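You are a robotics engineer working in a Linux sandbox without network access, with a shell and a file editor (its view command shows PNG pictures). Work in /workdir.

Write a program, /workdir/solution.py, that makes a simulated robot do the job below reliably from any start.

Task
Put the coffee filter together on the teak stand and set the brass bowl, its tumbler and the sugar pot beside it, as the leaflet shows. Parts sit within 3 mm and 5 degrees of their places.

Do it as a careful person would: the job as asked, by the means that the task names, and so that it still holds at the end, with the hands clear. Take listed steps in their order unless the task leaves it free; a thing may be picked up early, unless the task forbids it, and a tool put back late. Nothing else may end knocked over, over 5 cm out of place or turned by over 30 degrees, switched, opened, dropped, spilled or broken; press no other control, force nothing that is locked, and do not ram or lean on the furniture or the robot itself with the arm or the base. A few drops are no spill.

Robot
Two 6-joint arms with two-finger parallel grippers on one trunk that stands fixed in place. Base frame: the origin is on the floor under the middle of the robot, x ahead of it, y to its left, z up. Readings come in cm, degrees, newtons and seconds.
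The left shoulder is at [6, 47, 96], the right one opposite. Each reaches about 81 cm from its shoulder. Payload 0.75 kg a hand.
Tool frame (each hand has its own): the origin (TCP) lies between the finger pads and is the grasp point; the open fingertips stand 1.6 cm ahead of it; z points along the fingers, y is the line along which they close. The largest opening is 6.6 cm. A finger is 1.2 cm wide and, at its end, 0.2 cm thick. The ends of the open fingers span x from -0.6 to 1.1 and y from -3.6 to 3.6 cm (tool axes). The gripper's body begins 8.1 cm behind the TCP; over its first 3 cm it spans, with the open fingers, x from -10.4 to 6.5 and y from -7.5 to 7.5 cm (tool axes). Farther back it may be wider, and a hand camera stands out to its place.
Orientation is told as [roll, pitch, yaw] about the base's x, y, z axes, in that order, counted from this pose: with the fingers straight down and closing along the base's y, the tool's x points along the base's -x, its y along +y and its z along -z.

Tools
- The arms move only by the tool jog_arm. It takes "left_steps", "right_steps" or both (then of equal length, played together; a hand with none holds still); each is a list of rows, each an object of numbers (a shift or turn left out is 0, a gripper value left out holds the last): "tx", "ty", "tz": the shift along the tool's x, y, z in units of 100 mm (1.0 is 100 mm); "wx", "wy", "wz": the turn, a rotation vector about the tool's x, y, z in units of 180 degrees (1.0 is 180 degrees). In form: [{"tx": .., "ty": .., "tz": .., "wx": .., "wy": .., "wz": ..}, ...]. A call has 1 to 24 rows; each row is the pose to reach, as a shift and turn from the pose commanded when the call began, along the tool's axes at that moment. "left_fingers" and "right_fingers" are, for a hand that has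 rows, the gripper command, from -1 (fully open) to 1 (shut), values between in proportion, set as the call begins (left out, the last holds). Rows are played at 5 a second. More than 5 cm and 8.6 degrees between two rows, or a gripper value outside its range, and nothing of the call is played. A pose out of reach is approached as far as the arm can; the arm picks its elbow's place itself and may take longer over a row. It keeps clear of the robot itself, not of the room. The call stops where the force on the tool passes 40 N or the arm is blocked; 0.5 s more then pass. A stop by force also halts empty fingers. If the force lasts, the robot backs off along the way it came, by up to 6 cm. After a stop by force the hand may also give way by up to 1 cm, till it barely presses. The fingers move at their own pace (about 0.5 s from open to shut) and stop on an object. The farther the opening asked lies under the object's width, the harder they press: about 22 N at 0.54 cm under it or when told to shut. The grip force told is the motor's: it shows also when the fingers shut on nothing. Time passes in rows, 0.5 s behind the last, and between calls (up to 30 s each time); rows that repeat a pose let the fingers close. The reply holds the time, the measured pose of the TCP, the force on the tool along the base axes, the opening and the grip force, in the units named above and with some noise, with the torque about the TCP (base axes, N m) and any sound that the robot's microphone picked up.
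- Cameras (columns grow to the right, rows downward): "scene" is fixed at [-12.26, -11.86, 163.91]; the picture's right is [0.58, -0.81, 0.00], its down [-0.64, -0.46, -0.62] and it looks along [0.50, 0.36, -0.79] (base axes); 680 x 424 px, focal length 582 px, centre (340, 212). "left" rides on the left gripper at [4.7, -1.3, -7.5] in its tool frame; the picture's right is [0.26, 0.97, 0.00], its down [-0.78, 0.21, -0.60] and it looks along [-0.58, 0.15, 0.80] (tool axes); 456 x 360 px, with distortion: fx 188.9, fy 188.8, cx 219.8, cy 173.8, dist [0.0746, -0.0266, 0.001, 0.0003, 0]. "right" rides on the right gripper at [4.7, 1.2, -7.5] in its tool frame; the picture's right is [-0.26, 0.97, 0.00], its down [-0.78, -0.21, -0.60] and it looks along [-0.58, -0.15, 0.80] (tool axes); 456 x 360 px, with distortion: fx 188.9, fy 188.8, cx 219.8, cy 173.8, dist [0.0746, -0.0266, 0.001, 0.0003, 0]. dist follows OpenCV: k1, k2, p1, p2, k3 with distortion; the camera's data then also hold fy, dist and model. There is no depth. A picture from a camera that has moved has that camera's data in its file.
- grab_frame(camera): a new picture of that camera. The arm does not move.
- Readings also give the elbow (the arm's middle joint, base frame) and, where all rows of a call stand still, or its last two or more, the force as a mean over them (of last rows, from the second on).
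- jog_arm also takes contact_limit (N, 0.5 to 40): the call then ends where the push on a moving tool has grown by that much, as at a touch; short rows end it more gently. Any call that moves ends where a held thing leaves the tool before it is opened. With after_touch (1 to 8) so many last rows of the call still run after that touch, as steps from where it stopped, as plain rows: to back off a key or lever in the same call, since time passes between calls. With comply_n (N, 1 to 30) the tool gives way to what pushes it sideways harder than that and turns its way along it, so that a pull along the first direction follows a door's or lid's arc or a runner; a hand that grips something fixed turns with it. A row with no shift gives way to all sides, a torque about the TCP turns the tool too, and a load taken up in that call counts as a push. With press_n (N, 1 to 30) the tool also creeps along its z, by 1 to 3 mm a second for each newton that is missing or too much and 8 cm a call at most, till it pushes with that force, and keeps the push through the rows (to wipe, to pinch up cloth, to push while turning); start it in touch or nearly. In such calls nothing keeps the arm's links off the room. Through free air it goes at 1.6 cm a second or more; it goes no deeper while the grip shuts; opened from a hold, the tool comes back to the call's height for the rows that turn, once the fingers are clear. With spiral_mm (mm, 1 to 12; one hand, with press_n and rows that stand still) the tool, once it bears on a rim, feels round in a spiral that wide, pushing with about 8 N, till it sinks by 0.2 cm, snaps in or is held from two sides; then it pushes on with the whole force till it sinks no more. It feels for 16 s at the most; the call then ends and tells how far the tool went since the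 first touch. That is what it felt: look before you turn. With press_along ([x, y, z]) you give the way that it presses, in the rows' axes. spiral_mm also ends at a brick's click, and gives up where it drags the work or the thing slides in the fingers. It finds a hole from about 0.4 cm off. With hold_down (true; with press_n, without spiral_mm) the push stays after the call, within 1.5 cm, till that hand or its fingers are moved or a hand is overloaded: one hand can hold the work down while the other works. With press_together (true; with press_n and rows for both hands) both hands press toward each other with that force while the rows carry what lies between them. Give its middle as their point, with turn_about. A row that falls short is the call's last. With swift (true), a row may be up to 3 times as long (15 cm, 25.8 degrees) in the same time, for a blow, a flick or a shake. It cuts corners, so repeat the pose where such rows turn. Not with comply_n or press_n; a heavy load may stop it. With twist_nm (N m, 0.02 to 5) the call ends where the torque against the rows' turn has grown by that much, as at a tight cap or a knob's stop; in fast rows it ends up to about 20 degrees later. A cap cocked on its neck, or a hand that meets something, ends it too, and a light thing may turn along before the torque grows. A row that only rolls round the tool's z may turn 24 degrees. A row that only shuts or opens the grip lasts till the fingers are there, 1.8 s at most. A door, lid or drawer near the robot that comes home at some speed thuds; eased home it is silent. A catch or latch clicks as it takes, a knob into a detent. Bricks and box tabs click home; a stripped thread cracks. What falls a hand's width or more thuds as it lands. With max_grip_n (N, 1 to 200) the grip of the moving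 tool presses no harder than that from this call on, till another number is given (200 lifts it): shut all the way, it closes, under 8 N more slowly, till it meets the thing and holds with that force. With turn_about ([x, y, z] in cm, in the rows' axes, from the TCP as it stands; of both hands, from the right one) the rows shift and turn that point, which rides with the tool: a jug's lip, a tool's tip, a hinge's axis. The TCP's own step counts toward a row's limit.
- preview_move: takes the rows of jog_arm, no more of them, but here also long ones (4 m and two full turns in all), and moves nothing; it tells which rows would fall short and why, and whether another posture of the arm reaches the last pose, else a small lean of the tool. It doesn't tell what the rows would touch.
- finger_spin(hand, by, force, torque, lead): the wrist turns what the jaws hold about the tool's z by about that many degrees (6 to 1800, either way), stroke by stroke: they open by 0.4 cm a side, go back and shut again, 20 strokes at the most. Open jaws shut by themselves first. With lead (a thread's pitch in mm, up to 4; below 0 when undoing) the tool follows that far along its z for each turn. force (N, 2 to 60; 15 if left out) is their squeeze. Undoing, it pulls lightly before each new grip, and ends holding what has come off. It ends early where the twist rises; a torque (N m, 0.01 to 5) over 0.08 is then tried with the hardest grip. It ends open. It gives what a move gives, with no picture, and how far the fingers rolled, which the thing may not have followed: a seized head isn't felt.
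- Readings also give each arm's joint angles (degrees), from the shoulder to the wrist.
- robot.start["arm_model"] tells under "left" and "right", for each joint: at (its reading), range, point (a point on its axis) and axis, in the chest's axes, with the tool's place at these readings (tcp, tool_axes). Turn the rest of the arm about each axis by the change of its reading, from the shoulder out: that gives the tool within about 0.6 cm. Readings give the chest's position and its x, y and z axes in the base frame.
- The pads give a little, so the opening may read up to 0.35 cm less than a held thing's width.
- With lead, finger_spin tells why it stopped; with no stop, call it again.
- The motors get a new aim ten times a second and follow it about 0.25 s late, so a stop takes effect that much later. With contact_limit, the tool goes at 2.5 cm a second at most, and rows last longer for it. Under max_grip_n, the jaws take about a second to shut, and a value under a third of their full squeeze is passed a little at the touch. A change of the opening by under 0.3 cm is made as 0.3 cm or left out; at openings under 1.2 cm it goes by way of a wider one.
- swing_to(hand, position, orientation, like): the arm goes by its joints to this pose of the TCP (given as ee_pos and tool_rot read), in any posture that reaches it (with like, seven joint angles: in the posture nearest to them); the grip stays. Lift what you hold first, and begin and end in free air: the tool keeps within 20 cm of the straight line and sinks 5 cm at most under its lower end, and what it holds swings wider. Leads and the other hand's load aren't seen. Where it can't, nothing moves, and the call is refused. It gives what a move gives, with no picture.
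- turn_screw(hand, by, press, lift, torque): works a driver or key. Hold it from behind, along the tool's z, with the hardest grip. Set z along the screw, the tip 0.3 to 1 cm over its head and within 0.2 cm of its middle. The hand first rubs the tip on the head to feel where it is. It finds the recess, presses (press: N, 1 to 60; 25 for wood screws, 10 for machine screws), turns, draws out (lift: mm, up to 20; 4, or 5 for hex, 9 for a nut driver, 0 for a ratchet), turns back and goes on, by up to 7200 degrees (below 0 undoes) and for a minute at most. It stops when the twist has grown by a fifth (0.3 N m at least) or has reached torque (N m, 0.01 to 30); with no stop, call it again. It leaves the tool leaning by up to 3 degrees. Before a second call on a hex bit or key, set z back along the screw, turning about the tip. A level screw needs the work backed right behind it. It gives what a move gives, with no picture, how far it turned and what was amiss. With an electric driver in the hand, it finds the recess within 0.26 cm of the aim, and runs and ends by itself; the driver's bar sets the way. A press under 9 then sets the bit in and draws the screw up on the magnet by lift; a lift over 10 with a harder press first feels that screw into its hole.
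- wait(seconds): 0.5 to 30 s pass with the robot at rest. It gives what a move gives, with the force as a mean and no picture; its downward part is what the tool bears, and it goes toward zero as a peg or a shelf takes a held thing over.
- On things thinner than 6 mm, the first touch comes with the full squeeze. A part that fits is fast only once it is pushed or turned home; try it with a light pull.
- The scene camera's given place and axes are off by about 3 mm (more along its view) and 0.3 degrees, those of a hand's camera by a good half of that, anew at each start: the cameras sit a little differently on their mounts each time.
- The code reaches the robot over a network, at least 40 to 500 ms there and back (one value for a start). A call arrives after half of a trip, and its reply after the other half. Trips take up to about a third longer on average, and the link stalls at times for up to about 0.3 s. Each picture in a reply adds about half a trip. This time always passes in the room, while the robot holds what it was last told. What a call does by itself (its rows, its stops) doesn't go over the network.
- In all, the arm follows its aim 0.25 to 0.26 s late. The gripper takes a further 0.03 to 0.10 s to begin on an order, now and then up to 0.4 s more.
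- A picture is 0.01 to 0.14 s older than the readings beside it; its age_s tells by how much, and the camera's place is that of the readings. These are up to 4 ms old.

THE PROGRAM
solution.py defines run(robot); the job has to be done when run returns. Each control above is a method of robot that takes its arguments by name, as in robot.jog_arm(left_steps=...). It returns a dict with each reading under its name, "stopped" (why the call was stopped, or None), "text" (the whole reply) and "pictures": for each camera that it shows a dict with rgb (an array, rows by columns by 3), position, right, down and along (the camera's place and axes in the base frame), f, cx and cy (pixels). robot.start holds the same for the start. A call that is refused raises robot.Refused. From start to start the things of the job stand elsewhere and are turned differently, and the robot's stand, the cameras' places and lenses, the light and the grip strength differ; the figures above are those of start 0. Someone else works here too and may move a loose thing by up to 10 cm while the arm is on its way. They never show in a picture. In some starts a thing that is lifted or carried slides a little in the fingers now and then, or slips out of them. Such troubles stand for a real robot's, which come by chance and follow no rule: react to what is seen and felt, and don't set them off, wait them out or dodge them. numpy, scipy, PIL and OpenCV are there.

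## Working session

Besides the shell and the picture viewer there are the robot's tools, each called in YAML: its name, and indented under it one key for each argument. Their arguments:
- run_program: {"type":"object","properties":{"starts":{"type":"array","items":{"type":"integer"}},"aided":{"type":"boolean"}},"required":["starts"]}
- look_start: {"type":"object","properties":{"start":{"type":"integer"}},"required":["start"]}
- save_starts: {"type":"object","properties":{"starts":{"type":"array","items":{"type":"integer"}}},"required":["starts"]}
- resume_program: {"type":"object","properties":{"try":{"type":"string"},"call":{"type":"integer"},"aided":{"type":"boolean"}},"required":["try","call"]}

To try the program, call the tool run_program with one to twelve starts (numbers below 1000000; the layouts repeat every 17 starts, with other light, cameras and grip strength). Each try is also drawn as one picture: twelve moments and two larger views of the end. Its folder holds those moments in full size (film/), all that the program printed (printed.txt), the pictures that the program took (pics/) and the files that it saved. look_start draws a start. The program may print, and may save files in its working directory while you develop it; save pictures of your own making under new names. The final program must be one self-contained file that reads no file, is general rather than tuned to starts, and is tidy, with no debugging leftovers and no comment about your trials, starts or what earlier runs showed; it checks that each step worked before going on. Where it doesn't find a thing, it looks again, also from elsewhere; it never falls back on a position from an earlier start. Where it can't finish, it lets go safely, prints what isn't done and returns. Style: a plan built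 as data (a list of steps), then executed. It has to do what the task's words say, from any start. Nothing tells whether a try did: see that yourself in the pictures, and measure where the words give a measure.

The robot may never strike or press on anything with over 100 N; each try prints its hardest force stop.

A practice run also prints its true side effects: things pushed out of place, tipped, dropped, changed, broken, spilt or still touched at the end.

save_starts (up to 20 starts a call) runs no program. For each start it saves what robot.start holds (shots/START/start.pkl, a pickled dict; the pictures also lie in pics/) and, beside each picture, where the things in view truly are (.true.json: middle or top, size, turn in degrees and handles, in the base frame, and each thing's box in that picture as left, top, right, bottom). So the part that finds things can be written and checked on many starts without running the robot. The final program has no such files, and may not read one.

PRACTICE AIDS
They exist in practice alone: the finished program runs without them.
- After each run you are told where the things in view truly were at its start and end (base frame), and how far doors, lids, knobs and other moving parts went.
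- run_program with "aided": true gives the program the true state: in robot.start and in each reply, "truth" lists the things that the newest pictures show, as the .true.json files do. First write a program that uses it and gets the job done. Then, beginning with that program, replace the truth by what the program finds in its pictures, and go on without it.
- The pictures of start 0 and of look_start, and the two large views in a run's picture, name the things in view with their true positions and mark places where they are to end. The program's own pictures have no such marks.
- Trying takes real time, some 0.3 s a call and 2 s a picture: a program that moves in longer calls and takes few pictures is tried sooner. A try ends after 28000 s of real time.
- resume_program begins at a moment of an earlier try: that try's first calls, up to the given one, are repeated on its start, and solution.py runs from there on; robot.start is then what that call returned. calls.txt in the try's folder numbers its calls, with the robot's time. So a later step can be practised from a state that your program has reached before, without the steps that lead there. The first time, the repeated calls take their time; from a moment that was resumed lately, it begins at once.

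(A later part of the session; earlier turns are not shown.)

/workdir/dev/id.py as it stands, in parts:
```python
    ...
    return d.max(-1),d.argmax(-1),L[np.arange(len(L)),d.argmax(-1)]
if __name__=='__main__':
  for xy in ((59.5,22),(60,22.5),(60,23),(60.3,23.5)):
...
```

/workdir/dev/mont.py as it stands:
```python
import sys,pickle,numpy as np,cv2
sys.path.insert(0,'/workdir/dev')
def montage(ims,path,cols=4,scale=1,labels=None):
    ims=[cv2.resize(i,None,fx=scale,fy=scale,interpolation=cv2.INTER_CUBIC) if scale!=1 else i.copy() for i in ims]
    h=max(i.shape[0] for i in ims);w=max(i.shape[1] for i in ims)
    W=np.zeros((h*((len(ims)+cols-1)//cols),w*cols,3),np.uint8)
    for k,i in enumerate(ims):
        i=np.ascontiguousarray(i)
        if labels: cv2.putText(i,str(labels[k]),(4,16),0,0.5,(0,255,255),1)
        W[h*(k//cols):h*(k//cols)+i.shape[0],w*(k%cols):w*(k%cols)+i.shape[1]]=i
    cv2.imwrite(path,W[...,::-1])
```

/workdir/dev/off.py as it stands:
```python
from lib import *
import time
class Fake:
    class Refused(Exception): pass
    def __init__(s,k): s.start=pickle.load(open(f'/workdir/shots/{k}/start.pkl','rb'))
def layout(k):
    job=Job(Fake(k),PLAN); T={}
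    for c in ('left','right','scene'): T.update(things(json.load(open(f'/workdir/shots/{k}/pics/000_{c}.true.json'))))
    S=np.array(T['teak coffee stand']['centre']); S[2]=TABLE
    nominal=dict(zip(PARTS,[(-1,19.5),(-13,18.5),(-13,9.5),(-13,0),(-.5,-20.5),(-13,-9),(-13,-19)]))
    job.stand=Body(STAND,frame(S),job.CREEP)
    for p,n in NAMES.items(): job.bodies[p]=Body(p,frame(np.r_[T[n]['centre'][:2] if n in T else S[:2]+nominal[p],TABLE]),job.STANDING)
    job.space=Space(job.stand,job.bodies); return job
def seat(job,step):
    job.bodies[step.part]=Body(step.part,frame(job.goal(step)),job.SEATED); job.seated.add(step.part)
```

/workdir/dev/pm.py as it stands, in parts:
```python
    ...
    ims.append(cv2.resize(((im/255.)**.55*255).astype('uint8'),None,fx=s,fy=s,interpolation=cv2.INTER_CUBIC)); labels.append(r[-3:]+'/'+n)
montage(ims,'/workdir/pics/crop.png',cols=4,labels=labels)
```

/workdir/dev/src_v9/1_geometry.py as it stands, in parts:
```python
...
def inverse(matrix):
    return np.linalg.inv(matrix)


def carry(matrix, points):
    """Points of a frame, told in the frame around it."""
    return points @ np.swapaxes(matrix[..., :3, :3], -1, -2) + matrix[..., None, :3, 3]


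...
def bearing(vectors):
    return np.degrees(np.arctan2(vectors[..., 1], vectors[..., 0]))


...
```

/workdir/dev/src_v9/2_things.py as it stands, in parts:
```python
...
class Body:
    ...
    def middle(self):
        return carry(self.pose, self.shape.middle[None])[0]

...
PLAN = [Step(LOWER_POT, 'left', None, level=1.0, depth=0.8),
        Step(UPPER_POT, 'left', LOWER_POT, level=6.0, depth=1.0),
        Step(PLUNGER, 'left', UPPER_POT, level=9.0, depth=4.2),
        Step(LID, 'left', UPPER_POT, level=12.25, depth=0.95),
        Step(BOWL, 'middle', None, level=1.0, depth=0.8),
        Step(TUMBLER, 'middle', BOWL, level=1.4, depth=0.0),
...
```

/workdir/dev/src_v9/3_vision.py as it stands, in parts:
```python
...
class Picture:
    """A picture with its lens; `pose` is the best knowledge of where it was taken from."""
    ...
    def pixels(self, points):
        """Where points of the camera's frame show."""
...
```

```bash
cd /workdir && cat src/8_* src/9_*
```

```text
# ---------------------------------------------------------------------------------- handling

class Handling(Workplace):
    """Picks parts up, carries them and lets them go, checking every move."""

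    def __init__(self, robot):
        super().__init__(robot)
        self.grasp, self.lifted = None, set()

    def grasp_pose(self, height):
        """The pose of the chosen grasp, so far short of the part as it was last measured."""
        _, _, part, load, yaw = self.grasp
        body = self.bodies[part]
        way = body.pose[:3, 2] if body.shape is part else UP
        return wound(tool_pose(frame(height * way) @ body.pose @ inverse(load.pose)), yaw)

    def make_room(self, grasp, sequel):
        """Sets a loose neighbour aside if that allows for a much better grasp."""
        place = self.bodies[grasp.part].place
        for other, body in self.space.without(grasp.part).bodies.items():
            if other not in self.seated and length(body.place - place) < 13:
                better = self.space.without(other).best_grasp(self.arms, grasp.part, sequel)
                if better.cost < min(grasp.cost - AWKWARD, IMPOSSIBLE):
                    self.stand_aside(other, body.place + 8 * unit(body.place - place))
                    raise Trouble(f'the {other.name} was in the way')

    def reach_for(self, part, sequel, may_make_room=True):
        """Chooses a grasp and brings the open fingers just over the part, measuring it twice."""
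        grasp = self.space.best_grasp(self.arms, part, sequel)
        if grasp.cost > AWKWARD and may_make_room:
            self.make_room(grasp, sequel)
        if grasp.cost > RISKY and tilt_of(self.bodies[part].pose) > 15:
            self.mistakes.append(self.bodies[part])
            raise Trouble(f'what may be the fallen {part.name} is not safe to reach for')
        if grasp.cost > IMPOSSIBLE:
            raise Trouble(f'no grasp serves for the {part.name}')
        self.grasp, arm = grasp, grasp.arm
        note('grasp', part.name, grasp.cost, arm.side, grasp.load.grip.height, self.grasp_pose(0))
        self.go(arm, self.grasp_pose(max(HOVER, grasp.load.clearance + 1)), WIDE_OPEN)
        self.sight(arm, part)
        arm.settle(self.grasp_pose(grasp.load.clearance), 0.15, 2)
        self.sight(arm, part)
        return arm

    def pick_up(self):
        _, arm, part, planned, _ = self.grasp
        arm.grip(planned.grip.gape)
        arm.settle(self.grasp_pose(planned.clearance), 0.1, 2)
        if arm.settle(self.grasp_pose(0), 0.12, 3) > 0.5:
            raise Trouble(f'the fingers did not get round the {part.name}')
        arm.grip(0)
        if not planned.grip.fits(arm.opening):
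            raise Trouble(f'the fingers did not close on the {part.name}')
        hold = inverse(arm.tool()) @ self.bodies.pop(part).pose
        hold[1, 3] = planned.place[1]
        arm.held = Load(planned.shape, planned.grip, hold)
        self.lifted.add(part)
        arm.move(raised(arm.pose(), 2.0), pace=1.0)
        self.check_load(arm)

    def check_load(self, arm, seats=()):
        """Measures how the load sits in the hand and where the hand is; returns the fits."""
        load = arm.held
        if not (arm.loaded and load.grip.fits(arm.opening)):
            raise Trouble(f'the {load.shape.name} is not properly in the hand')
        fits = self.measure(arm, self.snap(arm), seats)
        note('load', told(fits), (arm.tool() @ load.pose)[:3, 3], tilt_of(arm.tool() @ load.pose), load.place, arm.opening)
        if fits[load.shape].refuted:
            raise Trouble(f'the {load.shape.name} is not seen in the hand')
        load.match = min(load.match, fits[load.shape].match)
        return fits

    def has_slid(self, arm):
        """Looks whether the load has slid in the fingers, and if so follows it."""
        load, before, eye = arm.held, arm.held.pose, inverse(arm.camera_on_tool(arm.errors))
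        slides = load.grip.slides(load.grasped, -arm.tool()[2, :3])
        if not arm.loaded:
            raise Trouble(f'the {load.shape.name} has slipped out')
        if arm.opening < load.grip.width / 2:
            load.pose = slides[-1]
        else:
            picture, best = self.snap(arm), 0.4
            for pose in (before, *slides):
                body = Load(load.shape, load.grip, pose)
                fit = EdgeFit(picture, load.shape, lambda steps: eye @ body.moved(steps), held=body)
                step, _ = fit.solve(np.zeros(6), np.diag(body.spread) ** 2)
                if fit.match > best:
                    best, load.pose = fit.match + 0.03, body.moved(step)
                if pose is before and fit.match > 0.85 * load.match:
                    break
                note('   slide?', fit.match, fit.count, body.moved(step)[:3, 3], tilt_of(arm.tool() @ body.moved(step)))
        return length(carry(load.pose - before, load.shape.hull)).max() > 0.7

    def bring(self, arm, choose, rise):
        """Carries the load to `rise` over a pose, which it chooses anew if the load slides.

        A load that has slid would drag, so it is looked at every few cm.
        """
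        for _ in range(4):
            pose = choose(arm, arm.held)[1]
            route = self.space.route(arm, raised(pose, rise), arm.opening)
            for stop in stops([arm.pose(), *route], 3.5):
                arm.move(stop, pace=2.0)
                if self.has_slid(arm):
                    note('SLID', arm.held.place, arm.opening)
                    break
            else:
                return pose
        raise Trouble(f'the {arm.held.shape.name} keeps sliding')

    def let_go(self):
        """Opens the fingers a little and draws them back, clear of the part."""
        _, arm, part, planned, _ = self.grasp
        if arm.loaded:
            self.bodies[part] = Body(part, frame((arm.tool() @ arm.held.pose)[:3, 3]), self.PERCHED)
        arm.grip(max(planned.grip.slack, arm.opening))
        arm.held = self.grasp = None
        back = np.r_[-arm.tool()[:3, 2], 0, 0, 0]
        arm.move(arm.pose() + back * planned.clearance / max(back[2], 0.6), pace=1.5)

    def set_down(self, arm, near):
        """Lowers the load onto a free spot near a place, as upright as its hold allows."""
        self.has_slid(arm)
        pose = self.bring(arm, partial(self.space.best_spot, near), HEADROOM)
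        note('aside', pose, tilt_of(tool_frame(pose) @ arm.held.pose))
        arm.lower(pose, HEADROOM)

    def stand_aside(self, part, near, may_make_room=False):
        """Picks up a part, which may lie, and stands it near a place."""
        arm = self.reach_for(part, partial(self.space.without(part).best_spot, near), may_make_room)
        self.pick_up()
        self.set_down(arm, near)
        self.let_go()

    def free_hand(self):
        """Sets down what is still in the hand, and draws the fingers back."""
        if self.grasp:
            arm = self.grasp.arm
            for _ in range(2):
                with suppress(Trouble):
                    if arm.loaded:
                        self.set_down(arm, arm.pose()[:3])
                    break
            self.let_go()


# --------------------------------------------------------------------------------------- job

class Job(Handling):
    """Carries out a plan, looking round anew and trying again after every setback."""
    SETBACKS = 8
    # From the middle of a seat, where a part is tried until it goes in, and how near it must end.
    TRIALS = [(np.zeros(3), 0.16), *((trial, 0.25) for trial in (0 * UP, *ring(0.15, 0, 4)[:-1]))]
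    TOLERANCE = 0.27

    def __init__(self, robot, plan):
        super().__init__(robot)
        self.plan = plan

    def undone(self):
        return [step for step in self.plan if step.part not in self.seated]

    def marks(self, step):
        """Where the part's foot belongs by the stand, and where by its seat."""
        y = STAND.recesses[step.recess][0]
        marks = carry(self.stand.pose, np.array([[0, y, step.level]] * 2))
        if step.seat:
            marks[1, :2] = self.bodies[step.seat].place[:2]
        return marks

    def goal(self, step):
        return self.marks(step).mean(0)

    def rise(self, step):
        """How far above its goal a part is first held: a seat's rim is given a wide berth."""
        if step.seat:
            return self.bodies[step.seat].place[2] + step.seat.height + 3 - self.goal(step)[2]
        return step.depth + HEADROOM

    def fits_seat(self, step, pose, tolerance):
        off = pose[:3, 3] - self.marks(step)
        if length(off[0]) < 2: note('   off', off[0], off[1], tilt_of(pose))
        return (abs(off[0, 2]) < max(0.28, 0.16 * step.depth) and tilt_of(pose) < 3.5
                and length(off[:, :2]).max() < tolerance)

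    def approve(self, arm, step):
        """Counts a part that was just sighted as seated if it is.

        The line of sight to its rim is surer than how far off the rim is, which the seat tells.
        """
        part, body, level = step.part, self.bodies[step.part], self.goal(step)[2]
        rim = body.place + part.rings[0][1] * body.pose[:3, 2]
        sight, foot = rim - arm.camera(arm.errors)[:3, 3], rim - part.rings[0][1] * UP
        foot[:2] += sight[:2] * (level - foot[2]) / sight[2]
        if self.fits_seat(step, frame(foot, body.pose[:3, :3]), self.TOLERANCE):
            self.bodies[part] = Body(part, frame(np.r_[foot[:2], level]), self.SEATED)
            self.seated.add(part)
        return part in self.seated

    def seating(self, step, arm, load):
        """The lowest cost of seating a load, and the pose for that."""
        return self.space.without(step.part).best_pose(
            arm, load.pose, self.goal(step), self.rise(step), load.grip.slack, 0.5)

    def sure_seating(self, step, arm, load):
        cost, pose = self.seating(step, arm, load)
        if cost > IMPOSSIBLE or tilt_of(inverse(load.grasped) @ load.pose) > 15:
            raise Trouble(f'the {step.part.name} cannot be seated as it is held')
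        return cost, pose

    def check_over_seat(self, arm, step):
        """Measures the load and its seat in one picture, and tells the load's frame."""
        if self.check_load(arm, [step.seat] if step.seat else [])[STAND].refuted:
            raise Trouble('the stand is not where it was')
        return arm.tool() @ arm.held.pose

    def put_down(self, arm, step):
        """Carries the load to its seat and lowers it, trying round the middle till it goes in."""
        def over(offset):
            return holding_poses(arm.held.pose, self.goal(step) + offset, yaw)

        yaw = self.bring(arm, partial(self.sure_seating, step), self.rise(step))[5]
        self.check_over_seat(arm, step)
        drift, start = np.zeros(3), step.depth + 0.35
        for trial, tolerance in self.TRIALS:
            aim = trial * bool(step.depth) - drift
            arm.settle(over(aim + start * UP), 0.15, 2, arm.held.place)
            self.check_over_seat(arm, step)
            arm.settle(over(aim + start * UP), 0.06, 6, arm.held.place)
            arm.lower(over(aim), start)
            now = self.check_over_seat(arm, step)
            note('seat', aim)
            if self.fits_seat(step, now, tolerance):
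                return
            miss = now[:3, 3] - self.goal(step)
            arm.move(raised(arm.pose(), start - miss[2]), pace=0.5)
            drift = 0.5 * np.clip(miss - aim, -0.2, 0.2) * [1, 1, 0]
        raise Trouble(f'the {step.part.name} does not go into its seat')

    def place(self, step):
        """One step of the plan."""
        if step.part not in self.bodies:
            raise Trouble(f'the {step.part.name} is not to be seen')
        if self.bodies[step.part].shape is not step.part:
            self.stand_aside(step.part, self.bodies[step.part].place, may_make_room=True)
            raise Trouble(f'the {step.part.name} had to be stood up')
        arm = self.reach_for(step.part, partial(self.seating, step))
        if self.approve(arm, step):
            self.grasp = None
            return
        self.pick_up()
        self.put_down(arm, step)
        self.let_go()
        self.sight(arm, step.part)
        if not self.approve(arm, step):
            raise Trouble(f'the {step.part.name} does not sit right')

    def view_goal(self, step):
        """A picture from straight over a step's goal, and the arm that took it."""
        arm = self.arm_for(self.goal(step))
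        picture = self.view(arm, self.goal(step) + step.part.height * UP, 25)
        self.locate(arm, picture)
        return arm, picture

    def found_at_goal(self, step):
        """Looks for a part at its goal, seated or not."""
        part, (arm, picture) = step.part, self.view_goal(step)
        near = length(TopView.grid - self.goal(step)[:2]) < 1.5
        scores = np.where(near, self.likeness([picture], part, step.level), -1)
        note('inspect', part.name, arm.anchored, scores.max())
        if not arm.anchored or scores.max() < 0.75 * part.sure:
            return False
        cell = np.unravel_index(scores.argmax(), scores.shape)
        self.bodies[part] = Body(part, frame(TopView.points(step.level)[cell]), self.PERCHED)
        if self.measure(arm, picture, [part])[part].match < 0.5:
            del self.bodies[part]
        return part in self.bodies

    def review(self):
        """Looks at the topmost seated part in each recess; tells whether all are still there."""
        before = len(self.seated)
        for recess in reversed(STAND.recesses):
            for step in reversed(self.plan):
                if step.recess == recess and step.part in self.seated:
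                    if not self.measure(*self.view_goal(step), [step.part])[step.part].refuted:
                        break
                    self.seated.remove(step.part)
        return len(self.seated) == before

    def look_round(self):
        """Finds out how everything stands, at the start and after a setback."""
        self.free_hand()
        if self.stand is None:
            for arm in self.arms[::-1]:
                self.draw_back(arm)
            self.working = None
            self.find_stand()
        for arm in self.arms:
            arm.doubt()
        step = self.undone()[0]
        if step.part in self.lifted:
            if self.found_at_goal(step):
                return
            self.review()
        pictures, missing = self.survey([step.part for step in self.undone()])
        if step.part in missing:
            self.find_fallen(pictures, step.part, self.goal(step))
        elif step.part in self.lifted:
            self.find_fallen(pictures, step.part, self.bodies[step.part].place, credit=0.2)

    def carry_out(self):
        setbacks, unsure = Counter(), True
        while self.undone() and max(setbacks.values(), default=0) < self.SETBACKS:
            try:
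                if unsure:
                    self.look_round()
                unsure = False
                self.place(self.undone()[0])
                if not self.undone() and not self.review():
                    raise Trouble('a part is no longer in its place')
            except (Trouble, self.robot.Refused) as trouble:
                print(f'Setback: {trouble}')
                note('SETBACK', trouble)
                setbacks[len(self.undone())] += 1
                unsure = True
        for withdraw in (self.free_hand, self.park):
            try:
                withdraw()
            except (Trouble, self.robot.Refused) as trouble:
                print(f'Trouble in drawing the hand clear: {trouble}')
        undone = ', '.join(step.part.name for step in self.undone())
        print(f'Not done: {undone}' if undone else 'All parts are in their places.')


def run(robot):
    Job(robot, PLAN).carry_out()
```

```bash
cd /workdir && cat src/5_* src/6_*
```

```text
# --------------------------------------------------------------------------------------- arm

class Arm:
    """One arm, with running estimates of how it errs and of how its joints stick."""
    JOINTS = [0, 1, 3, 4, 5, 6]
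    BASE, OFFSET, FLEX, PLAY, MOUNT = (slice(k, k + 6) for k in range(0, 30, 6))
    ERROR_SPREAD = np.array([1.5, 1.5, 0.7, 0.15, 0.15, 0.5,
                             1, 1, 1, 2.5, 2.5, 2.5,
                             0, 0.15, 0.15, 0.5, 0.5, 0.5,
                             0.08, 0.08, 0.08, 0.12, 0.12, 0.12,
                             0.17, 0.17, 0.35, 0.2, 0.2, 0.2])
    FRICTION = np.array([0.3, 0.55, 0.38, 0.25, 0.15, 0.25])

    def __init__(self, robot, side):
        self.robot, self.side, self.sign = robot, side, 1 if side == 'left' else -1
        start = robot.start
        model, chest = start['arm_model'][side], np.array(start['chest position'])
        self.home, self.limits, pivots, axes = (np.array(model[key], float)[self.JOINTS]
                                                for key in ('at', 'range', 'point', 'axis'))
        self.pivots, self.axes = pivots + chest, unit(axes)
        self.shoulder = self.pivots[1]
        self.home_tool = frame(model['tcp'] + chest, Rotation.from_matrix(
            np.transpose(model['tool_axes'])).as_matrix())
        self.errors, self.covariance = np.zeros(30), np.diag(self.ERROR_SPREAD ** 2)
        self.lead = np.c_[np.zeros((6, 2)), self.FRICTION]
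        self.lead_covariance = np.tile(np.diag([0.15, 0.1, 0.08]) ** 2, (6, 1, 1))
        self.read(start)
        self.mount = inverse(self.reading) @ Picture(start['pictures'][side]).pose
        self.parking = np.r_[self.shoulder + [19, -5 * self.sign, 14], 0, 0, 0]
        self.gate = np.r_[self.shoulder + [19, -20 * self.sign, 14], 0, 0, 0]
        self.last_seen, self.aim, self.held = self.joints, None, None
        self.mount_known = self.anchored = False

    @property
    def loaded(self):
        return self.held is not None and self.opening > 0.06 and self.squeeze > 5

    def read(self, reply):
        place, orientation, self.opening, self.squeeze, joints = (
            reply[f'{self.side}_{name}']
            for name in ('ee_pos', 'tool_rot', 'opening', 'grip_force', 'joint angles'))
        self.reading, coarse = tool_frame(np.r_[place, orientation]), np.array(joints)[self.JOINTS]
        self.joints = self.solve(self.reading, coarse, lambda joints: self.chain(joints)[0])[0]

    def chain(self, joints):
        """The tool's frame, and the joints' pivots and axes, as the motors tell them."""
        link, pivots, axes = frame(np.zeros(joints.shape[:-1] + (3,))), [], []
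        for k, (pivot, axis) in enumerate(zip(self.pivots, self.axes)):
            pivots.append(link[..., :3, :3] @ pivot + link[..., :3, 3])
            axes.append(link[..., :3, :3] @ axis)
            rotation = turn((joints[..., k:k + 1] - self.home[k]) * axis)
            link = link @ frame(pivot - rotation @ pivot, rotation)
        return link @ self.home_tool, np.stack(pivots, -2), np.stack(axes, -2)

    def loads(self, joints):
        """Roughly the torque of gravity on each joint, in N m."""
        tool, pivots, axes = self.chain(joints)
        masses = ((0.8, pivots[..., 1:3, :].mean(-2), 1), (0.9, pivots[..., 3, :], 3),
                  (0.8, carry(tool, np.array([[-1.8, 0, -11]]))[..., 0, :], 5))
        return sum(-0.1 * mass * np.cross(axes, place[..., None, :] - pivots)[..., 2]
                   * (np.arange(6) <= last) for mass, place, last in masses)

    def tool(self, joints=None, errors=None):
        """Where the tool truly is."""
        joints = self.joints if joints is None else joints
        errors = self.errors if errors is None else errors
        bent = (joints + errors[..., self.OFFSET] + errors[..., self.PLAY]
                + errors[..., self.FLEX] * self.loads(joints))
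        base = frame(self.shoulder) @ nudge(errors[..., self.BASE]) @ frame(-self.shoulder)
        return base @ self.chain(bent)[0]

    def camera_on_tool(self, errors):
        return self.mount @ nudge(errors[..., self.MOUNT])

    def camera(self, errors):
        return self.tool(errors=errors) @ self.camera_on_tool(errors)

    def pose(self):
        """The true pose, with the yaw counted on so that it tells how the wrist is wound."""
        pose = tool_pose(self.tool())
        return wound(pose, pose[5] + self.joints[5] - self.joints_for(pose)[0][5])

    def solve(self, targets, joints, forward):
        """Joint angles that bring `forward` to the targets, and how far it stays off."""
        for _ in range(25):
            now = forward(joints)
            miss = np.concatenate([targets[..., :3, 3] - now[..., :3, 3], 20 * np.radians(
                angles(targets[..., :3, :3] @ np.swapaxes(now[..., :3, :3], -1, -2)))], -1)
            if np.abs(miss).max() < 1e-3:
                break
            _, pivots, axes = self.chain(joints)
            rates = np.concatenate([np.cross(axes, now[..., None, :3, 3] - pivots), 20 * axes], -1)
            step = np.degrees(np.linalg.solve(rates @ np.swapaxes(rates, -1, -2) + 0.1 * np.eye(6),
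                                              rates @ miss[..., None])[..., 0])
            joints = joints + step * 20 / np.maximum(20, np.abs(step).max(-1, keepdims=True))
        return joints, length(miss)

    def joints_for(self, poses):
        """Joint angles for true poses, and the room left to the nearest joint limit."""
        targets = tool_frame(poses)
        wrist = targets[..., :3, 3] - 20 * targets[..., :3, 2] - self.shoulder
        waist = -bearing(wrist)
        guess = np.stack(np.broadcast_arrays(waist, 20, 70, 0, 80, waist + poses[..., 5]), -1)
        joints, miss = self.solve(targets, guess, self.tool)
        room = np.minimum(joints - self.limits[:, 0], self.limits[:, 1] - joints).min(-1)
        room = np.min([room, joints[..., 4] - 15, joints[..., 2] - 20], 0)
        return joints, np.where(miss < 0.02, room, -90)

    def viewpoints(self, places, height, pitches, yaws):
        """Poses at a height over the table from which places are seen clear of the fingers."""
        poses = np.stack(np.broadcast_arrays(0, 0, TABLE + height, 0, pitches, yaws), -1)
        tools = tool_frame(poses)
        eyes, sights = (tools @ self.mount)[:, :3, 3] - places, tools[:, :3, :3] @ [-0.21, 0, 1]
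        poses[:, :2] = (sights * eyes[:, 2:] / sights[:, 2:] - eyes)[:, :2]
        return poses

    def anchor(self, camera):
        """Takes the likeliest errors that put the camera at this frame as a first estimate."""
        errors, noise = self.errors, np.diag(np.repeat([0.2, 0.4], 3) ** 2)
        for _ in range(3):
            trials = np.vstack([errors, errors + 1e-3 * np.eye(30)])
            misses = step_of(inverse(camera) @ self.camera(trials))
            slopes = (misses[1:] - misses[0]).T / 1e-3
            errors = self.errors + self.covariance @ slopes.T @ np.linalg.solve(
                slopes @ self.covariance @ slopes.T + noise,
                slopes @ (errors - self.errors) - misses[0])
        self.errors = errors

    def doubt(self):
        """Takes back some trust in the estimate, so that a wrong one can be put right."""
        spread = 0.2 * self.ERROR_SPREAD
        spread[self.MOUNT] = 0
        self.covariance, self.anchored = self.covariance + np.diag(spread ** 2), False

    def forget_play(self):
        """The play in the gears is taken up anew once the joints have moved."""
        keep = np.ones(30)
        keep[self.PLAY] = np.exp(-0.05 - np.abs(self.joints - self.last_seen).max() / 8)
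        self.errors, self.last_seen = self.errors * keep, self.joints
        self.covariance = (self.covariance * np.outer(keep, keep)
                           + np.diag((1 - keep ** 2) * self.ERROR_SPREAD ** 2))

    def take_over(self):
        """Commands the pose where the arm stands, so that later rows count from a known one."""
        pose = tool_pose(self.reading)
        like = np.insert(self.joints, 2, 0.0)
        self.aim = self.reading
        with suppress(self.robot.Refused):
            self.read(self.robot.swing_to(hand=self.side, position=pose[:3].tolist(),
                                          orientation=pose[3:].tolist(), like=like.tolist()))

    def play(self, aims, opening=None):
        """Plays commanded frames as rows, with more rows if it is a long way to the first."""
        way = step_of(inverse(self.aim) @ aims[0])
        shares = np.linspace(0, 1, 2 + int(max(length(way[:3]) / 4.5, length(way[3:]) / 8)))[1:]
        aims = np.vstack([self.aim @ nudge(np.outer(shares, way)), aims[1:]])
        for first in range(0, len(aims), 24):
            steps = step_of(inverse(self.aim) @ aims[first:first + 24]) / np.repeat([10, 180], 3)
            order = {self.side + '_steps': [dict(zip(('tx', 'ty', 'tz', 'wx', 'wy', 'wz'), row))
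                                            for row in steps.tolist()]}
            if opening is not None:
                order[self.side + '_fingers'] = float(np.clip(1 - opening / 3.3, -1, 1))
            reply = self.robot.jog_arm(**order)
            self.aim = aims[first:first + 24][-1]
            self.read(reply)
            if reply['stopped'] or 'out of reach' in reply['text']:
                self.take_over()
                raise Trouble(f"the {self.side} arm was stopped: {reply['stopped']}")

    def grip(self, opening):
        if self.aim is None:
            self.take_over()
        self.play(np.array([self.aim] * 4), opening)

    def move(self, *waypoints, pace=3.0, free=True, opening=None):
        """Follows straight lines through true poses, leading each joint by its sag and friction."""
        if self.aim is None:
            self.take_over()
        poses = spaced([self.pose(), *waypoints], pace)
        joints, room = self.joints_for(poses)
        if room.min() < -12 or (np.clip(joints, *self.limits.T) != joints).any():
            raise Trouble(f'the {self.side} arm does not reach')
        strides = np.diff(np.vstack([self.joints, joints]), axis=0)
        heading = np.clip(strides / 0.08, -1, 1)
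        terms = np.stack([self.loads(joints), np.ones_like(joints), heading], -1)
        aims = joints + (terms * self.lead).sum(-1)
        before = self.joints
        self.play(self.chain(np.vstack([aims, aims[-1:]]))[0], opening)
        if length(self.tool()[:3, 3] - poses[-1, :3]) > 3:
            self.take_over()
            raise Trouble(f'the {self.side} arm is held up')
        if free:
            self.learn_lead(terms[-1], aims[-1] - self.joints, np.abs(joints[-1] - before))

    def settle(self, target, tolerance, tries, point=(0, 0, 0)):
        """Repeats a small move until a point of the tool is where it should be; tells the miss."""
        for _ in range(tries):
            self.move(target, pace=1.5)
            miss = length(((self.tool() - tool_frame(target)) @ [*point, 1])[:3] * [1, 1, 0.6])
            if miss < tolerance:
                break
        return miss

    def lower(self, target, height):
        """Goes down from a height to just under a pose, in stages, and no farther once caught."""
        for level in np.linspace(height, -0.2, int(np.ceil((height + 0.2) / 1.6)) + 1)[1:]:
            self.move(raised(target, level), pace=0.4, free=False)
            if self.pose()[2] > target[2] + level + 0.6:
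                break

    def learn_lead(self, terms, lead, travel):
        for k in np.flatnonzero(travel > 0.1):
            covariance = self.lead_covariance[k] + np.diag([0, 0.02, 0.01]) ** 2
            noise = 0.15 + 0.03 * min(travel.max(), 10)
            gain = covariance @ terms[k] / (terms[k] @ covariance @ terms[k] + noise ** 2)
            self.lead[k] += gain * np.clip(lead[k] - terms[k] @ self.lead[k], -0.8, 0.8)
            self.lead_covariance[k] = covariance - np.outer(gain, terms[k] @ covariance)


def spaced(waypoints, pace):
    """Poses along the waypoints, `pace` cm or twice as many degrees apart, easing in and out."""
    waypoints = np.array(waypoints, float)
    legs = np.diff(waypoints, axis=0)
    rows = np.maximum(length(legs[:, :3]), length(legs[:, 3:]) / 2) / pace
    poses = []
    for start, leg, count in zip(waypoints, legs, rows):
        ends = [0.2, 0.7] if count > 1.5 else []
        middle = np.linspace(0.7 * bool(ends), count - 0.7 * bool(ends),
                             1 + int(np.ceil(count - 1.4 * bool(ends))))[1:]
        shares = np.r_[ends, middle, [count - 0.2, count] if ends else []] / max(count, 1e-9)
        poses += [start + share * leg for share in (shares if len(shares) else [1])]
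    return np.array(poses)


def stops(waypoints, stride):
    """The waypoints after the first, and poses between them at most `stride` apart on the level."""
    return [pose for start, end in zip(waypoints, waypoints[1:]) if length(end - start) > 0.1
            for pose in np.linspace(start, end, 2 + int(length((end - start)[:2]) / stride))[1:]]


# ---------------------------------------------------------------------------------- planning

Grasp = namedtuple('Grasp', 'cost arm part load yaw')

AWKWARD, RISKY, IMPOSSIBLE = 15, 35, 100
cost_of = operator.itemgetter(0)

HAND = np.array([[x, y, -9.7, 1.7] for x in (-1.4, 1.4) for y in (-6, -3, 0, 3, 6)]
                + [[4.8, y, -8.9, 1.9] for y in (-1.3, 1.3)]
                + [[-8.3, 0, -10.8, 2.4], [-7.5, 0, -13, 2.4], [-4.5, 0, -12, 2.4],
                   [0, 0, -13.5, 4], [0, 0, -17, 3.5], [0, 0, -20, 3.5]])
FINGER = np.array([[0.3, 0.1, 1.2, 0.5], [0.3, 0.4, -0.2, 0.75], [0.4, 0.8, -1.8, 1.1],
                   [0.4, 1.1, -3.5, 1.5], [0.7, 1.4, -5.8, 2.1]])


def planned_hold(part, grip, lean, side):
    """The part's frame in the tool's when it is gripped with this lean, on this side."""
    axes = tool_frame([0, 0, 0, -side * grip.roll, lean, 0])[:3, :3]
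    contact = grip.height * UP
    if grip.kind == 'wall':
        lip = part.radius - grip.width / 2 - 0.11 * grip.depth
        contact += side * lip * unit(axes[:, 1] * [1, 1, 0]) - [0.4 * grip.depth * axes[0, 2], 0, 0]
    return inverse(frame(contact - axes @ grip.contact, axes))


def holding_poses(hold, place, yaws):
    """Tool poses at these yaws that have the held part upright with its foot on the place."""
    pose = tool_pose(inverse(hold))
    yaws = np.asarray(yaws, float)
    poses = np.zeros(yaws.shape + (6,)) + pose
    poses[..., :3] = place + turn((yaws - pose[5])[..., None] * UP) @ pose[:3]
    poses[..., 5] = yaws
    return poses


class Space:
    """The room that the hand has among the parts.

    The leaflet and tall kitchen things stand behind and to the left of the working area, so the
    hand keeps within that area or above them, as far as it can.  The area and the table's near
    edge are told in the stand's frame.
    """
    TALL, PLATFORM_TOP, PLATFORM_FRONT = 28.0, 83.0, 23.0
    TABLE_EDGE = -20.0

    def __init__(self, stand, bodies):
        self.stand, self.bodies = stand, bodies
        places = np.array([body.place for body in (stand, *bodies.values())])
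        places = carry(inverse(stand.pose), places)
        (front, right, _), (back, left, _) = places.min(0), places.max(0)
        self.back = STAND.half_depth + 2.5
        self.left = max(left + 3, STAND.half_width + 10)
        self.front = min(front, -12) - 5
        grid = np.mgrid[max(front - 2, self.TABLE_EDGE + 4):back:7j, right:self.left - 2.5:17j, :1]
        self.spots = carry(stand.pose, grid.reshape(3, -1).T)

    def without(self, part):
        """The room as it will be once a part is picked up."""
        space = copy.copy(self)
        space.bodies = {other: body for other, body in self.bodies.items() if other is not part}
        return space

    def judge(self, arm, poses, opening, touching=None, load=None):
        """For each pose: room to the joint limits, gap to things, and overhang out of the area.

        The fingers may touch what stands at the place `touching`.  A `load` needs less room below
        than beside it, so that it is carried low.
        """
        joints, room = arm.joints_for(poses)
        tools, pivots = tool_frame(poses), arm.chain(joints)[1]
        balls = np.vstack([(FINGER + [0, opening / 2, 0, 0]) * [1, side, 1, 1] for side in (-1, 1)]
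                          + [HAND])
        forearm = np.moveaxis(np.linspace(pivots[..., 4, :], pivots[..., 2, :], 7)[1:], 0, -2)
        hull = carry(load.pose, load.shape.hull) if load else np.zeros((0, 3))
        centres = np.concatenate([carry(tools, balls[:, :3]), forearm,
                                  carry(tools, hull) + (2 - HEADROOM) * UP], -2)
        radii = np.r_[balls[:, 3], np.full(6, 3.0), np.zeros(len(hull))]
        local = carry(inverse(self.stand.pose), centres)
        x, y, z = np.moveaxis(local, -1, 0)
        gaps = [z, length(np.maximum(0, np.abs(local) - STAND.corner)),
                (centres[..., ::2] - [self.PLATFORM_FRONT, self.PLATFORM_TOP]).max(-1)]
        for body in self.bodies.values():
            gaps.append(body.distance(centres))
            if touching is not None and length((body.place - touching)[:2]) < 1.5:
                gaps[-1][..., :2 * len(FINGER)] = 9
        gaps = np.min(gaps, 0)
        if touching is not None:
            gaps[..., :2 * len(FINGER)] += 0.5
        beyond = np.maximum(x - self.back, np.minimum(y - self.left, x - self.front))
        overhang = np.minimum(beyond, self.TALL - z) + radii
        return room, (gaps - radii).min(-1), np.maximum(0, overhang.max(-1))

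    def costs(self, arm, poses, place, rise, opening, squareness):
        """How awkward it is to work at a place in each pose and up to `rise` above it."""
        column = raised(poses, np.linspace([0], [rise], 3))
        room, gap, overhang = self.judge(arm, column, opening, place)
        room, gap, overhang = room.min(0), gap.min(0), overhang.max(0)
        askew = poses[:, 5] - bearing(self.stand.pose[:3, 0])
        slant = 180 - tilt_of(tool_frame(poses))
        return (IMPOSSIBLE * ((room < 3) | (gap < -0.25)) + 0.1 * np.maximum(0, 12 - room)
                + 25 * (gap < 0.1) + 2 * np.maximum(0, 1.5 - gap) ** 2
                + 2 * overhang * (1 + overhang)
                + squareness * (askew / 45) ** 2 + (slant / 35) ** 2)

    def best_pose(self, arm, hold, place, rise, opening, squareness):
        """The lowest cost of holding something upright at a place, and the pose for that."""
        poses = holding_poses(hold, place, bearing(place - arm.shoulder) + np.arange(-120, 121, 10))
        costs = self.costs(arm, poses, place, rise, opening, squareness)
        return costs.min(), poses[costs.argmin()]

    def best_grasp(self, arms, part, sequel):
        """The cheapest grasp, where `sequel` tells the cost of going on with an arm and a load."""
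        body, grasps = self.bodies[part], []
        spins = frame(np.zeros(3), turn(np.outer(np.arange(0, 360, 10), UP)))
        for arm, (rank, grip) in itertools.product(arms, enumerate(body.shape.grips)):
            outward = bearing(body.place - arm.shoulder)
            for lean, side in itertools.product(body.shape.leans(grip), grip.sides):
                holds = planned_hold(body.shape, grip, lean, side) @ spins
                poses = wound(tool_pose(body.pose @ inverse(holds)), outward)
                costs = rank + self.costs(arm, poses, body.place, HOVER, grip.gape, 0.1)
                load, cost = Load(body.shape, grip, holds[costs.argmin()]), costs.min()
                if cost < IMPOSSIBLE:
                    cost += sequel(arm, load)[0]
                grasps.append(Grasp(cost, arm, part, load, poses[costs.argmin(), 5]))
        return min(grasps, key=cost_of)

    def free_spots(self, shape, near):
        """Costs and places, among those where the parts first stood, with room for a shape."""
        beyond = np.abs(carry(inverse(self.stand.pose), self.spots)) - STAND.corner
        gaps = [length(np.maximum(0, beyond)), self.spots[:, 0] - self.PLATFORM_FRONT]
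        gaps += [body.distance(self.spots + 2.5 * UP) for body in self.bodies.values()]
        gaps = np.min(gaps, 0) - shape.radius
        costs = 0.08 * length(self.spots - near) + np.maximum(0, 2.5 - gaps) ** 2
        roomy = gaps >= min(0.5, gaps.max())
        return sorted(zip(costs[roomy], self.spots[roomy]), key=cost_of)[:6]

    def best_spot(self, near, arm, load):
        """The lowest cost of standing a load on a free spot near a place, and the pose for that.

        It may be left leaning, but better so little that it falls upright by itself.
        """
        shape, lean = load.shape, 180 - tilt_of(load.pose)
        axis = unit(np.cross(UP, load.pose[2, :3]))
        steep = np.degrees(np.arctan(shape.profile[0, 0] / shape.height))
        best = (np.inf, None)
        for tilt in np.arange(max(0, lean - 65), lean + 5, 7.5):
            level = load.pose @ inverse(shape.tipped(tilt, axis))
            risk = min((tilt / steep) ** 4, 20)
            for extra, spot in self.free_spots(shape, near):
                if risk + extra < best[0]:
                    cost, pose = self.best_pose(arm, level, spot, HEADROOM, load.grip.slack, 0)
                    best = min(best, (cost + risk + extra, pose), key=cost_of)
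        return best

    def route(self, arm, goal, opening):
        """Waypoints to a pose, as low and as direct as the things on the way allow.

        To reach high, the hand may have to give up its slant, or to come nearer to the shoulder,
        though not nearer to the leaflet.
        """
        ends = np.array([arm.pose(), goal])
        _, gaps, overhangs = self.judge(arm, ends, opening, load=arm.held)
        floor, options = ends[:, 2].max(), []
        leftmost = max(*ends[:, 1], self.stand.place[1] + STAND.half_width)
        for height in np.arange(floor, max(floor, 111) + 0.1, 1.5):
            for inward, slant in ((0, 1), (4, 1), (9, 1), (4, 0), (16, 0)):
                tops = ends * [1, 1, 0, slant, slant, 1]
                tops[:, :2] -= inward * unit(ends[:, :2] - arm.shoulder[:2])
                tops[:, 1], tops[:, 2] = tops[:, 1].clip(max=leftmost), height
                poses = spaced([ends[0], *tops, goal], 2)
                room, gap, overhang = self.judge(arm, poses, opening, load=arm.held)
                needed = (gaps + 0.4 * length(poses[:, None, :2] - ends[:, :2])).min(1).clip(max=2)
                fault = (IMPOSSIBLE * (room.min() < 2) + 5 * max(0, (needed - gap).max() - 0.2)
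                         + 3 * max(0, overhang.max() - overhangs.max() - 0.2)
                         + 10 * (arm.loaded and not slant))
                if fault == 0:
                    return [*tops, goal]
                options.append((fault + 0.01 * (height + inward), [*tops, goal]))
        return min(options, key=cost_of)[1]
```

```bash
cd /workdir && cat dev/ig.py && ls dev/ends dev/fallen && cat dev/ia.py && cat dev/build.sh dev/final.sh && cat dev/x5.py
```

```text
"""replays runs with their own code and saves the state at tell_ends_apart with the later close pictures"""
import sys,os
from lib import *
os.makedirs('/workdir/dev/ends',exist_ok=True)
for run in sys.argv[1:]:
    R=Replay(run); ns={'__name__':'x'}; src=open(R.D['dir']+'/solution.py').read()
    exec(src.split('import pickle as _pk')[0],ns); ns['note']=lambda *a:None; ns['told']=lambda *a:''; ns['print']=lambda *a:None
    runner=ns['run']
    if '_Drop' in src or '_run(robot)' in src.split('import pickle as _pk')[1].split('finally:')[1]:
        exec(src.split('import pickle as _pk')[1].split("'wb'))",1)[1],ns); runner=ns['_run']; R.calls=[]
    W=ns['Workplace']; te=W.tell_ends_apart; me=W.measure; cur={}
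    last=max(int(l.split()[0]) for l in open(R.D['dir']+'/notes.txt') if ' ends ' in l)+9
    pack=lambda p:{k:(v.astype('uint8') if k=='rgb' else v) for k,v in vars(p).items() if k!='tone'}
    def tell(self,pictures,part):
        cur.clear(); cur.update(run=run,call=R.i,part=part.name,survey=[pack(p) for p in pictures],close=[],stand=self.stand.pose,
            bodies={p.name:b.pose for p,b in self.bodies.items()},seated=[p.name for p in self.seated])
        te(self,pictures,part); cur['chosen']=self.bodies[part].pose
    def measure(self,arm,picture,parts=()):
        f=me(self,arm,picture,parts)
        if cur and len(cur['close'])<3 and [p.name for p in parts]==[cur['part']] and not arm.held:
            cur['close'].append((pack(picture),self.bodies[parts[0]].pose)); pickle.dump(cur,open(f"/workdir/dev/ends/{run}_{cur['call']}.pkl",'wb'))
        if R.i>last: raise End('done')
        return f
    W.tell_ends_apart=tell; W.measure=measure
    class Tap:
        Refused=R.Refused; start=R.start
        @property
        def calls(s): return R.D['calls'][:R.i]
        def __getattr__(s,n): return getattr(R,n)
    try: runner(Tap())
    except End as e: print(run,R.i,e,flush=True)
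    except Exception as e: print(run,R.i,repr(e),flush=True)
dev/ends:
027_start11_166.pkl
027_start1_108.pkl
034_start222_72.pkl
034_start231_103.pkl
034_start231_127.pkl
034_start231_55.pkl
034_start231_79.pkl
036_start226_105.pkl
040_start261_107.pkl

dev/fallen:
015_start11_216.pkl
015_start11_241.pkl
015_start11_266.pkl
015_start11_291.pkl
015_start11_316.pkl
016_start111_106.pkl
016_start111_137.pkl
016_start111_168.pkl
016_start111_199.pkl
016_start111_230.pkl
020_start11_112.pkl
020_start11_50.pkl
020_start11_81.pkl
020_start1_117.pkl
020_start1_51.pkl
020_start1_84.pkl
020_start2_189.pkl
020_start2_49.pkl
020_start4_136.pkl
020_start4_168.pkl
020_start4_200.pkl
020_start6_182.pkl
020_start6_49.pkl
020_start8_80.pkl
020_start9_111.pkl
020_start9_81.pkl
from fl import *
import lib
for f in sorted(glob.glob('/workdir/dev/fallen/*.pkl')):
    job,pics,part,centre,t=case(f); job.tell_ends_apart=lambda *a:None; job.bodies.pop(part,None); L=[]
    lib.note=lambda *a:L.append(a)
    missing=job.recognise(pics,[part]); step=[s for s in PLAN if s.part is part][0]
    if missing: job.find_fallen(pics,part,job.goal(step))
    else: job.find_fallen(pics,part,job.bodies[part].place,0.2)
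    b=job.bodies.get(part)
    print(f[20:-4],part.name,'true tilt',t['tilt'],(centre-job.stand.place)[:2],'missing' if missing else 'RECOGNISED',len(L),'->',b and (round(tilt_of(b.pose)),round(length(b.middle-centre),1)),'' if missing else L[0][2][:32],flush=True)
#!/bin/bash
cd /workdir; cat src/[0-9]*.py "$@" > solution.py; python -c "import ast;ast.parse(open('solution.py').read())"
#!/bin/bash
cd /workdir; cat src/[0-9]*.py | grep -v "note(" > solution.py; python -c "import ast;ast.parse(open('solution.py').read())"

_NAMES=dict(zip([s.part for s in PLAN],['empty lower pot','upper coffee pot','coffee plunger','filter lid','brass bowl','brass tumbler','sugar pot']))
def _truth(log,name):
    for n,k,r in reversed(log.calls):
        for t in r.get('truth') or []:
            if t['name']==name: return t
class _Drop(Job):
    """Practice only: opens the fingers once per part somewhere on its way, to try the recovery."""
    def bring(self,arm,choose,rise):
        part=self.grasp.part
        if part in self.todo and self.grasp.load.shape is part and part is self.undone()[0].part:
            self.todo.remove(part)
            way=spaced([arm.pose(),*self.space.route(arm,raised(choose(arm,arm.held)[1],rise),arm.opening)],2.5)
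            k=self.rng.integers(1,int(len(way)*.8)); arm.move(*way[:k+1])
            if self.rng.random()<self.tip and part is not BOWL:
                with suppress(Trouble):
                    p=arm.pose(); p[2]+=1; p[4]+=55 if part not in (LID,PLUNGER) else 70; arm.move(p,pace=2)
            t0=_truth(self.robot,_NAMES[part])
            with suppress(Trouble): arm.grip(min(6.6,arm.opening+2.5))
            with suppress(Trouble): arm.move(raised(arm.pose(),3))
            arm.grip(0); self.robot.wait(seconds=2); t=_truth(self.robot,_NAMES[part]); S=self.stand.place
            print('DROP',len(self.robot.calls),part.name,np.round(t0['centre']-S,1),'->',np.round(t['centre']-S,1),t['tilt'])
        return super().bring(arm,choose,rise)
def _run(robot):
    job=_Drop(robot,PLAN); job.rng=np.random.default_rng(int(robot.start['pictures']['scene']['rgb'].sum())); job.tip=.15
    job.todo=[s.part for s in PLAN if job.rng.random()<.45]
    job.carry_out()
```

```bash
cd /workdir && cat dev/lib.py dev/fl.py && cat > dev/ih.py <<'E'
from lib import *
import glob
def unpack(d):
    p=Picture.__new__(Picture); p.__dict__.update(d); p.rgb=d['rgb'].astype(np.float32); p.tone=cv2.GaussianBlur(np.sqrt(p.rgb+4),(0,0),0.6); return p
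PARTS={s.part.name:s.part for s in PLAN}
def load(f):
    c=pickle.load(open(f,'rb')); c['survey']=[unpack(p) for p in c['survey']]; c['close']=[(unpack(p),q) for p,q in c['close']]; c['part']=PARTS[c['part']]; return c
if __name__=='__main__':
    rows=[]
    for f in sorted(glob.glob('/workdir/dev/ends/*.pkl')):
        c=load(f); tiles=[]
        print(f[18:],c['part'].name,len(c['close']),c['seated'],[round(bearing(q[:3,2])) for p,q in c['close']],round(bearing(c['chosen'][:3,2])))
        for p,q in c['close']:
            m=p.pixels(carry(inverse(p.pose)@q,c['part'].middle[None]))[0].astype(int)
            im=cv2.copyMakeBorder(p.rgb.astype('uint8'),100,100,100,100,0); t=im[m[1]:m[1]+200,m[0]:m[0]+200]
            tiles.append(cv2.resize(t,(250,250)) if t.size else np.zeros((250,250,3),'uint8'))
        tiles+= [np.zeros((250,250,3),'uint8')]*(3-len(tiles)); t=np.hstack(tiles); cv2.putText(t,f[18:-4],(5,15),0,.5,(255,255,0)); rows.append(t)
    rows+=[0*rows[0]]*(len(rows)%2)
    cv2.imwrite('/workdir/pics/crop.png',np.vstack([np.hstack(rows[i:i+2]) for i in range(0,len(rows),2)])[...,::-1])
E
export OMP_NUM_THREADS=1 OPENBLAS_NUM_THREADS=1; python dev/ih.py
```

```text
import glob,pickle,sys,json
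sys.path.insert(0,'/workdir/dev')
from mont import montage
for f in sorted(glob.glob('/workdir/src/[0-9]*.py')): exec(compile(open(f).read(),f,'exec'))
note=lambda *a:None; told=lambda f:''
PARTS=[st.part for st in PLAN]
NAMES=dict(zip(PARTS,['empty lower pot','upper coffee pot','coffee plunger','filter lid','brass bowl','brass tumbler','sugar pot']))
np.set_printoptions(precision=2,suppress=True,linewidth=200)
_solve=EdgeFit.solve
def _keep(self,values,cov,*a):
    out=_solve(self,values,cov,*a); self.v0,self.c0,self.out=values,cov,out; return out
EdgeFit.solve=_keep
def overlay(fits,s=2,gamma=.7):
    fits=list(fits.values()) if isinstance(fits,dict) else [fits]; p=fits[0].picture
    im=cv2.resize(((p.rgb/255.)**gamma*255*(0.6+0.4*p.clear.min(-1)[...,None])).astype('uint8'),None,fx=s,fy=s,interpolation=cv2.INTER_CUBIC)
    for fit in fits:
        root=np.zeros((len(fit.v0),1)); fit.linearise(fit.out[0],root)
        if not len(fit.at): continue
        fit.refine(1.5,np.zeros(1))
        for u,k in zip(fit.at,fit.support):
            cv2.circle(im,tuple(((u+0.5)*s-0.5).round().astype(int)),1,(0,255,0) if k>0 else (255,0,255),-1)
    return im
def things(t):
    t=t['things'] if isinstance(t,dict) else t
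    return {x['name']:x for x in t}
def load(run):
    d=run if run.startswith('/') else glob.glob(f'/workdir/runs/{run}')[0]
    D=pickle.load(open(d+'/log.pkl','rb')); D['dir']=d
    return D
def pic_data(D,i):
    name,kw,r=D['calls'][i]; c=kw['camera']; p=dict(r['pictures'][c]); k=sum(x[0]=='grab_frame' for x in D['calls'][:i]); p['rgb']=cv2.imread(sorted(glob.glob(D['dir']+'/pics/*.png'),key=lambda f:int(f.split('/')[-1].split('_')[0]))[3+k])[...,::-1].copy(); return p
class End(BaseException): pass
class Replay:
    class Refused(Exception): pass
    def __init__(s,run): s.D=load(run); s.start=s.D['start']; s.i=0
    def __getattr__(s,name):
        def call(**kw):
            if s.i>=len(s.D['calls']): raise End('log ends')
            n,k,r=s.D['calls'][s.i]
            if n!=name: raise End(f'diverged at {s.i}: {n} vs {name}')
            r=dict(r)
            if n=='grab_frame': r['pictures']={k['camera']:pic_data(s.D,s.i)}
            s.i+=1
            if 'refused' in r: raise s.Refused(r['refused'])
            return r
        return call
from off import *
BY={p.name:p for p in PARTS}
def case(f):
    C=pickle.load(open(f,'rb')); job=Job(Fake(0),PLAN); job.stand=Body(STAND,C['stand'],job.CREEP)
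    job.bodies={BY[n]:Body(BY[n],p,job.STANDING) for n,p in C['bodies'].items() if n not in C['missing']}
    job.seated={BY[n] for n in C['seated']}
    full=layout(int(C['start'].split('start')[1])%17); job.space=full.space; job.space.stand=job.stand; job.space.bodies=job.bodies
    pics=[]
    for d in C['pictures']:
        p=Picture.__new__(Picture); vars(p).update(d); p.rgb=p.rgb.astype(np.float32); p.tone=cv2.GaussianBlur(np.sqrt(p.rgb+4),(0,0),.6); pics.append(p)
    part=BY[C['bad'][0]]; t=C['truth'][NAMES[part]]
    centre=np.array(t['centre'])+np.r_[job.stand.place[:2]-full.stand.place[:2],0]
    return job,pics,part,centre,t
027_start11_166.pkl upper pot 3 ['lower pot'] [125, 126, 126] 125
027_start1_108.pkl upper pot 3 ['lower pot'] [39, 38, 40] 39
034_start222_72.pkl lower pot 3 [] [-88, 90, 90] 92
034_start231_103.pkl lower pot 2 [] [-90, 90] 90
034_start231_127.pkl lower pot 2 [] [-90, 90] 90
034_start231_55.pkl lower pot 2 [] [90, 90] 90
034_start231_79.pkl lower pot 2 [] [-90, 90] 90
036_start226_105.pkl upper pot 3 ['lower pot'] [171, 172, 172] 171
040_start261_107.pkl upper pot 3 ['lower pot'] [54, -125, -123] -126
```

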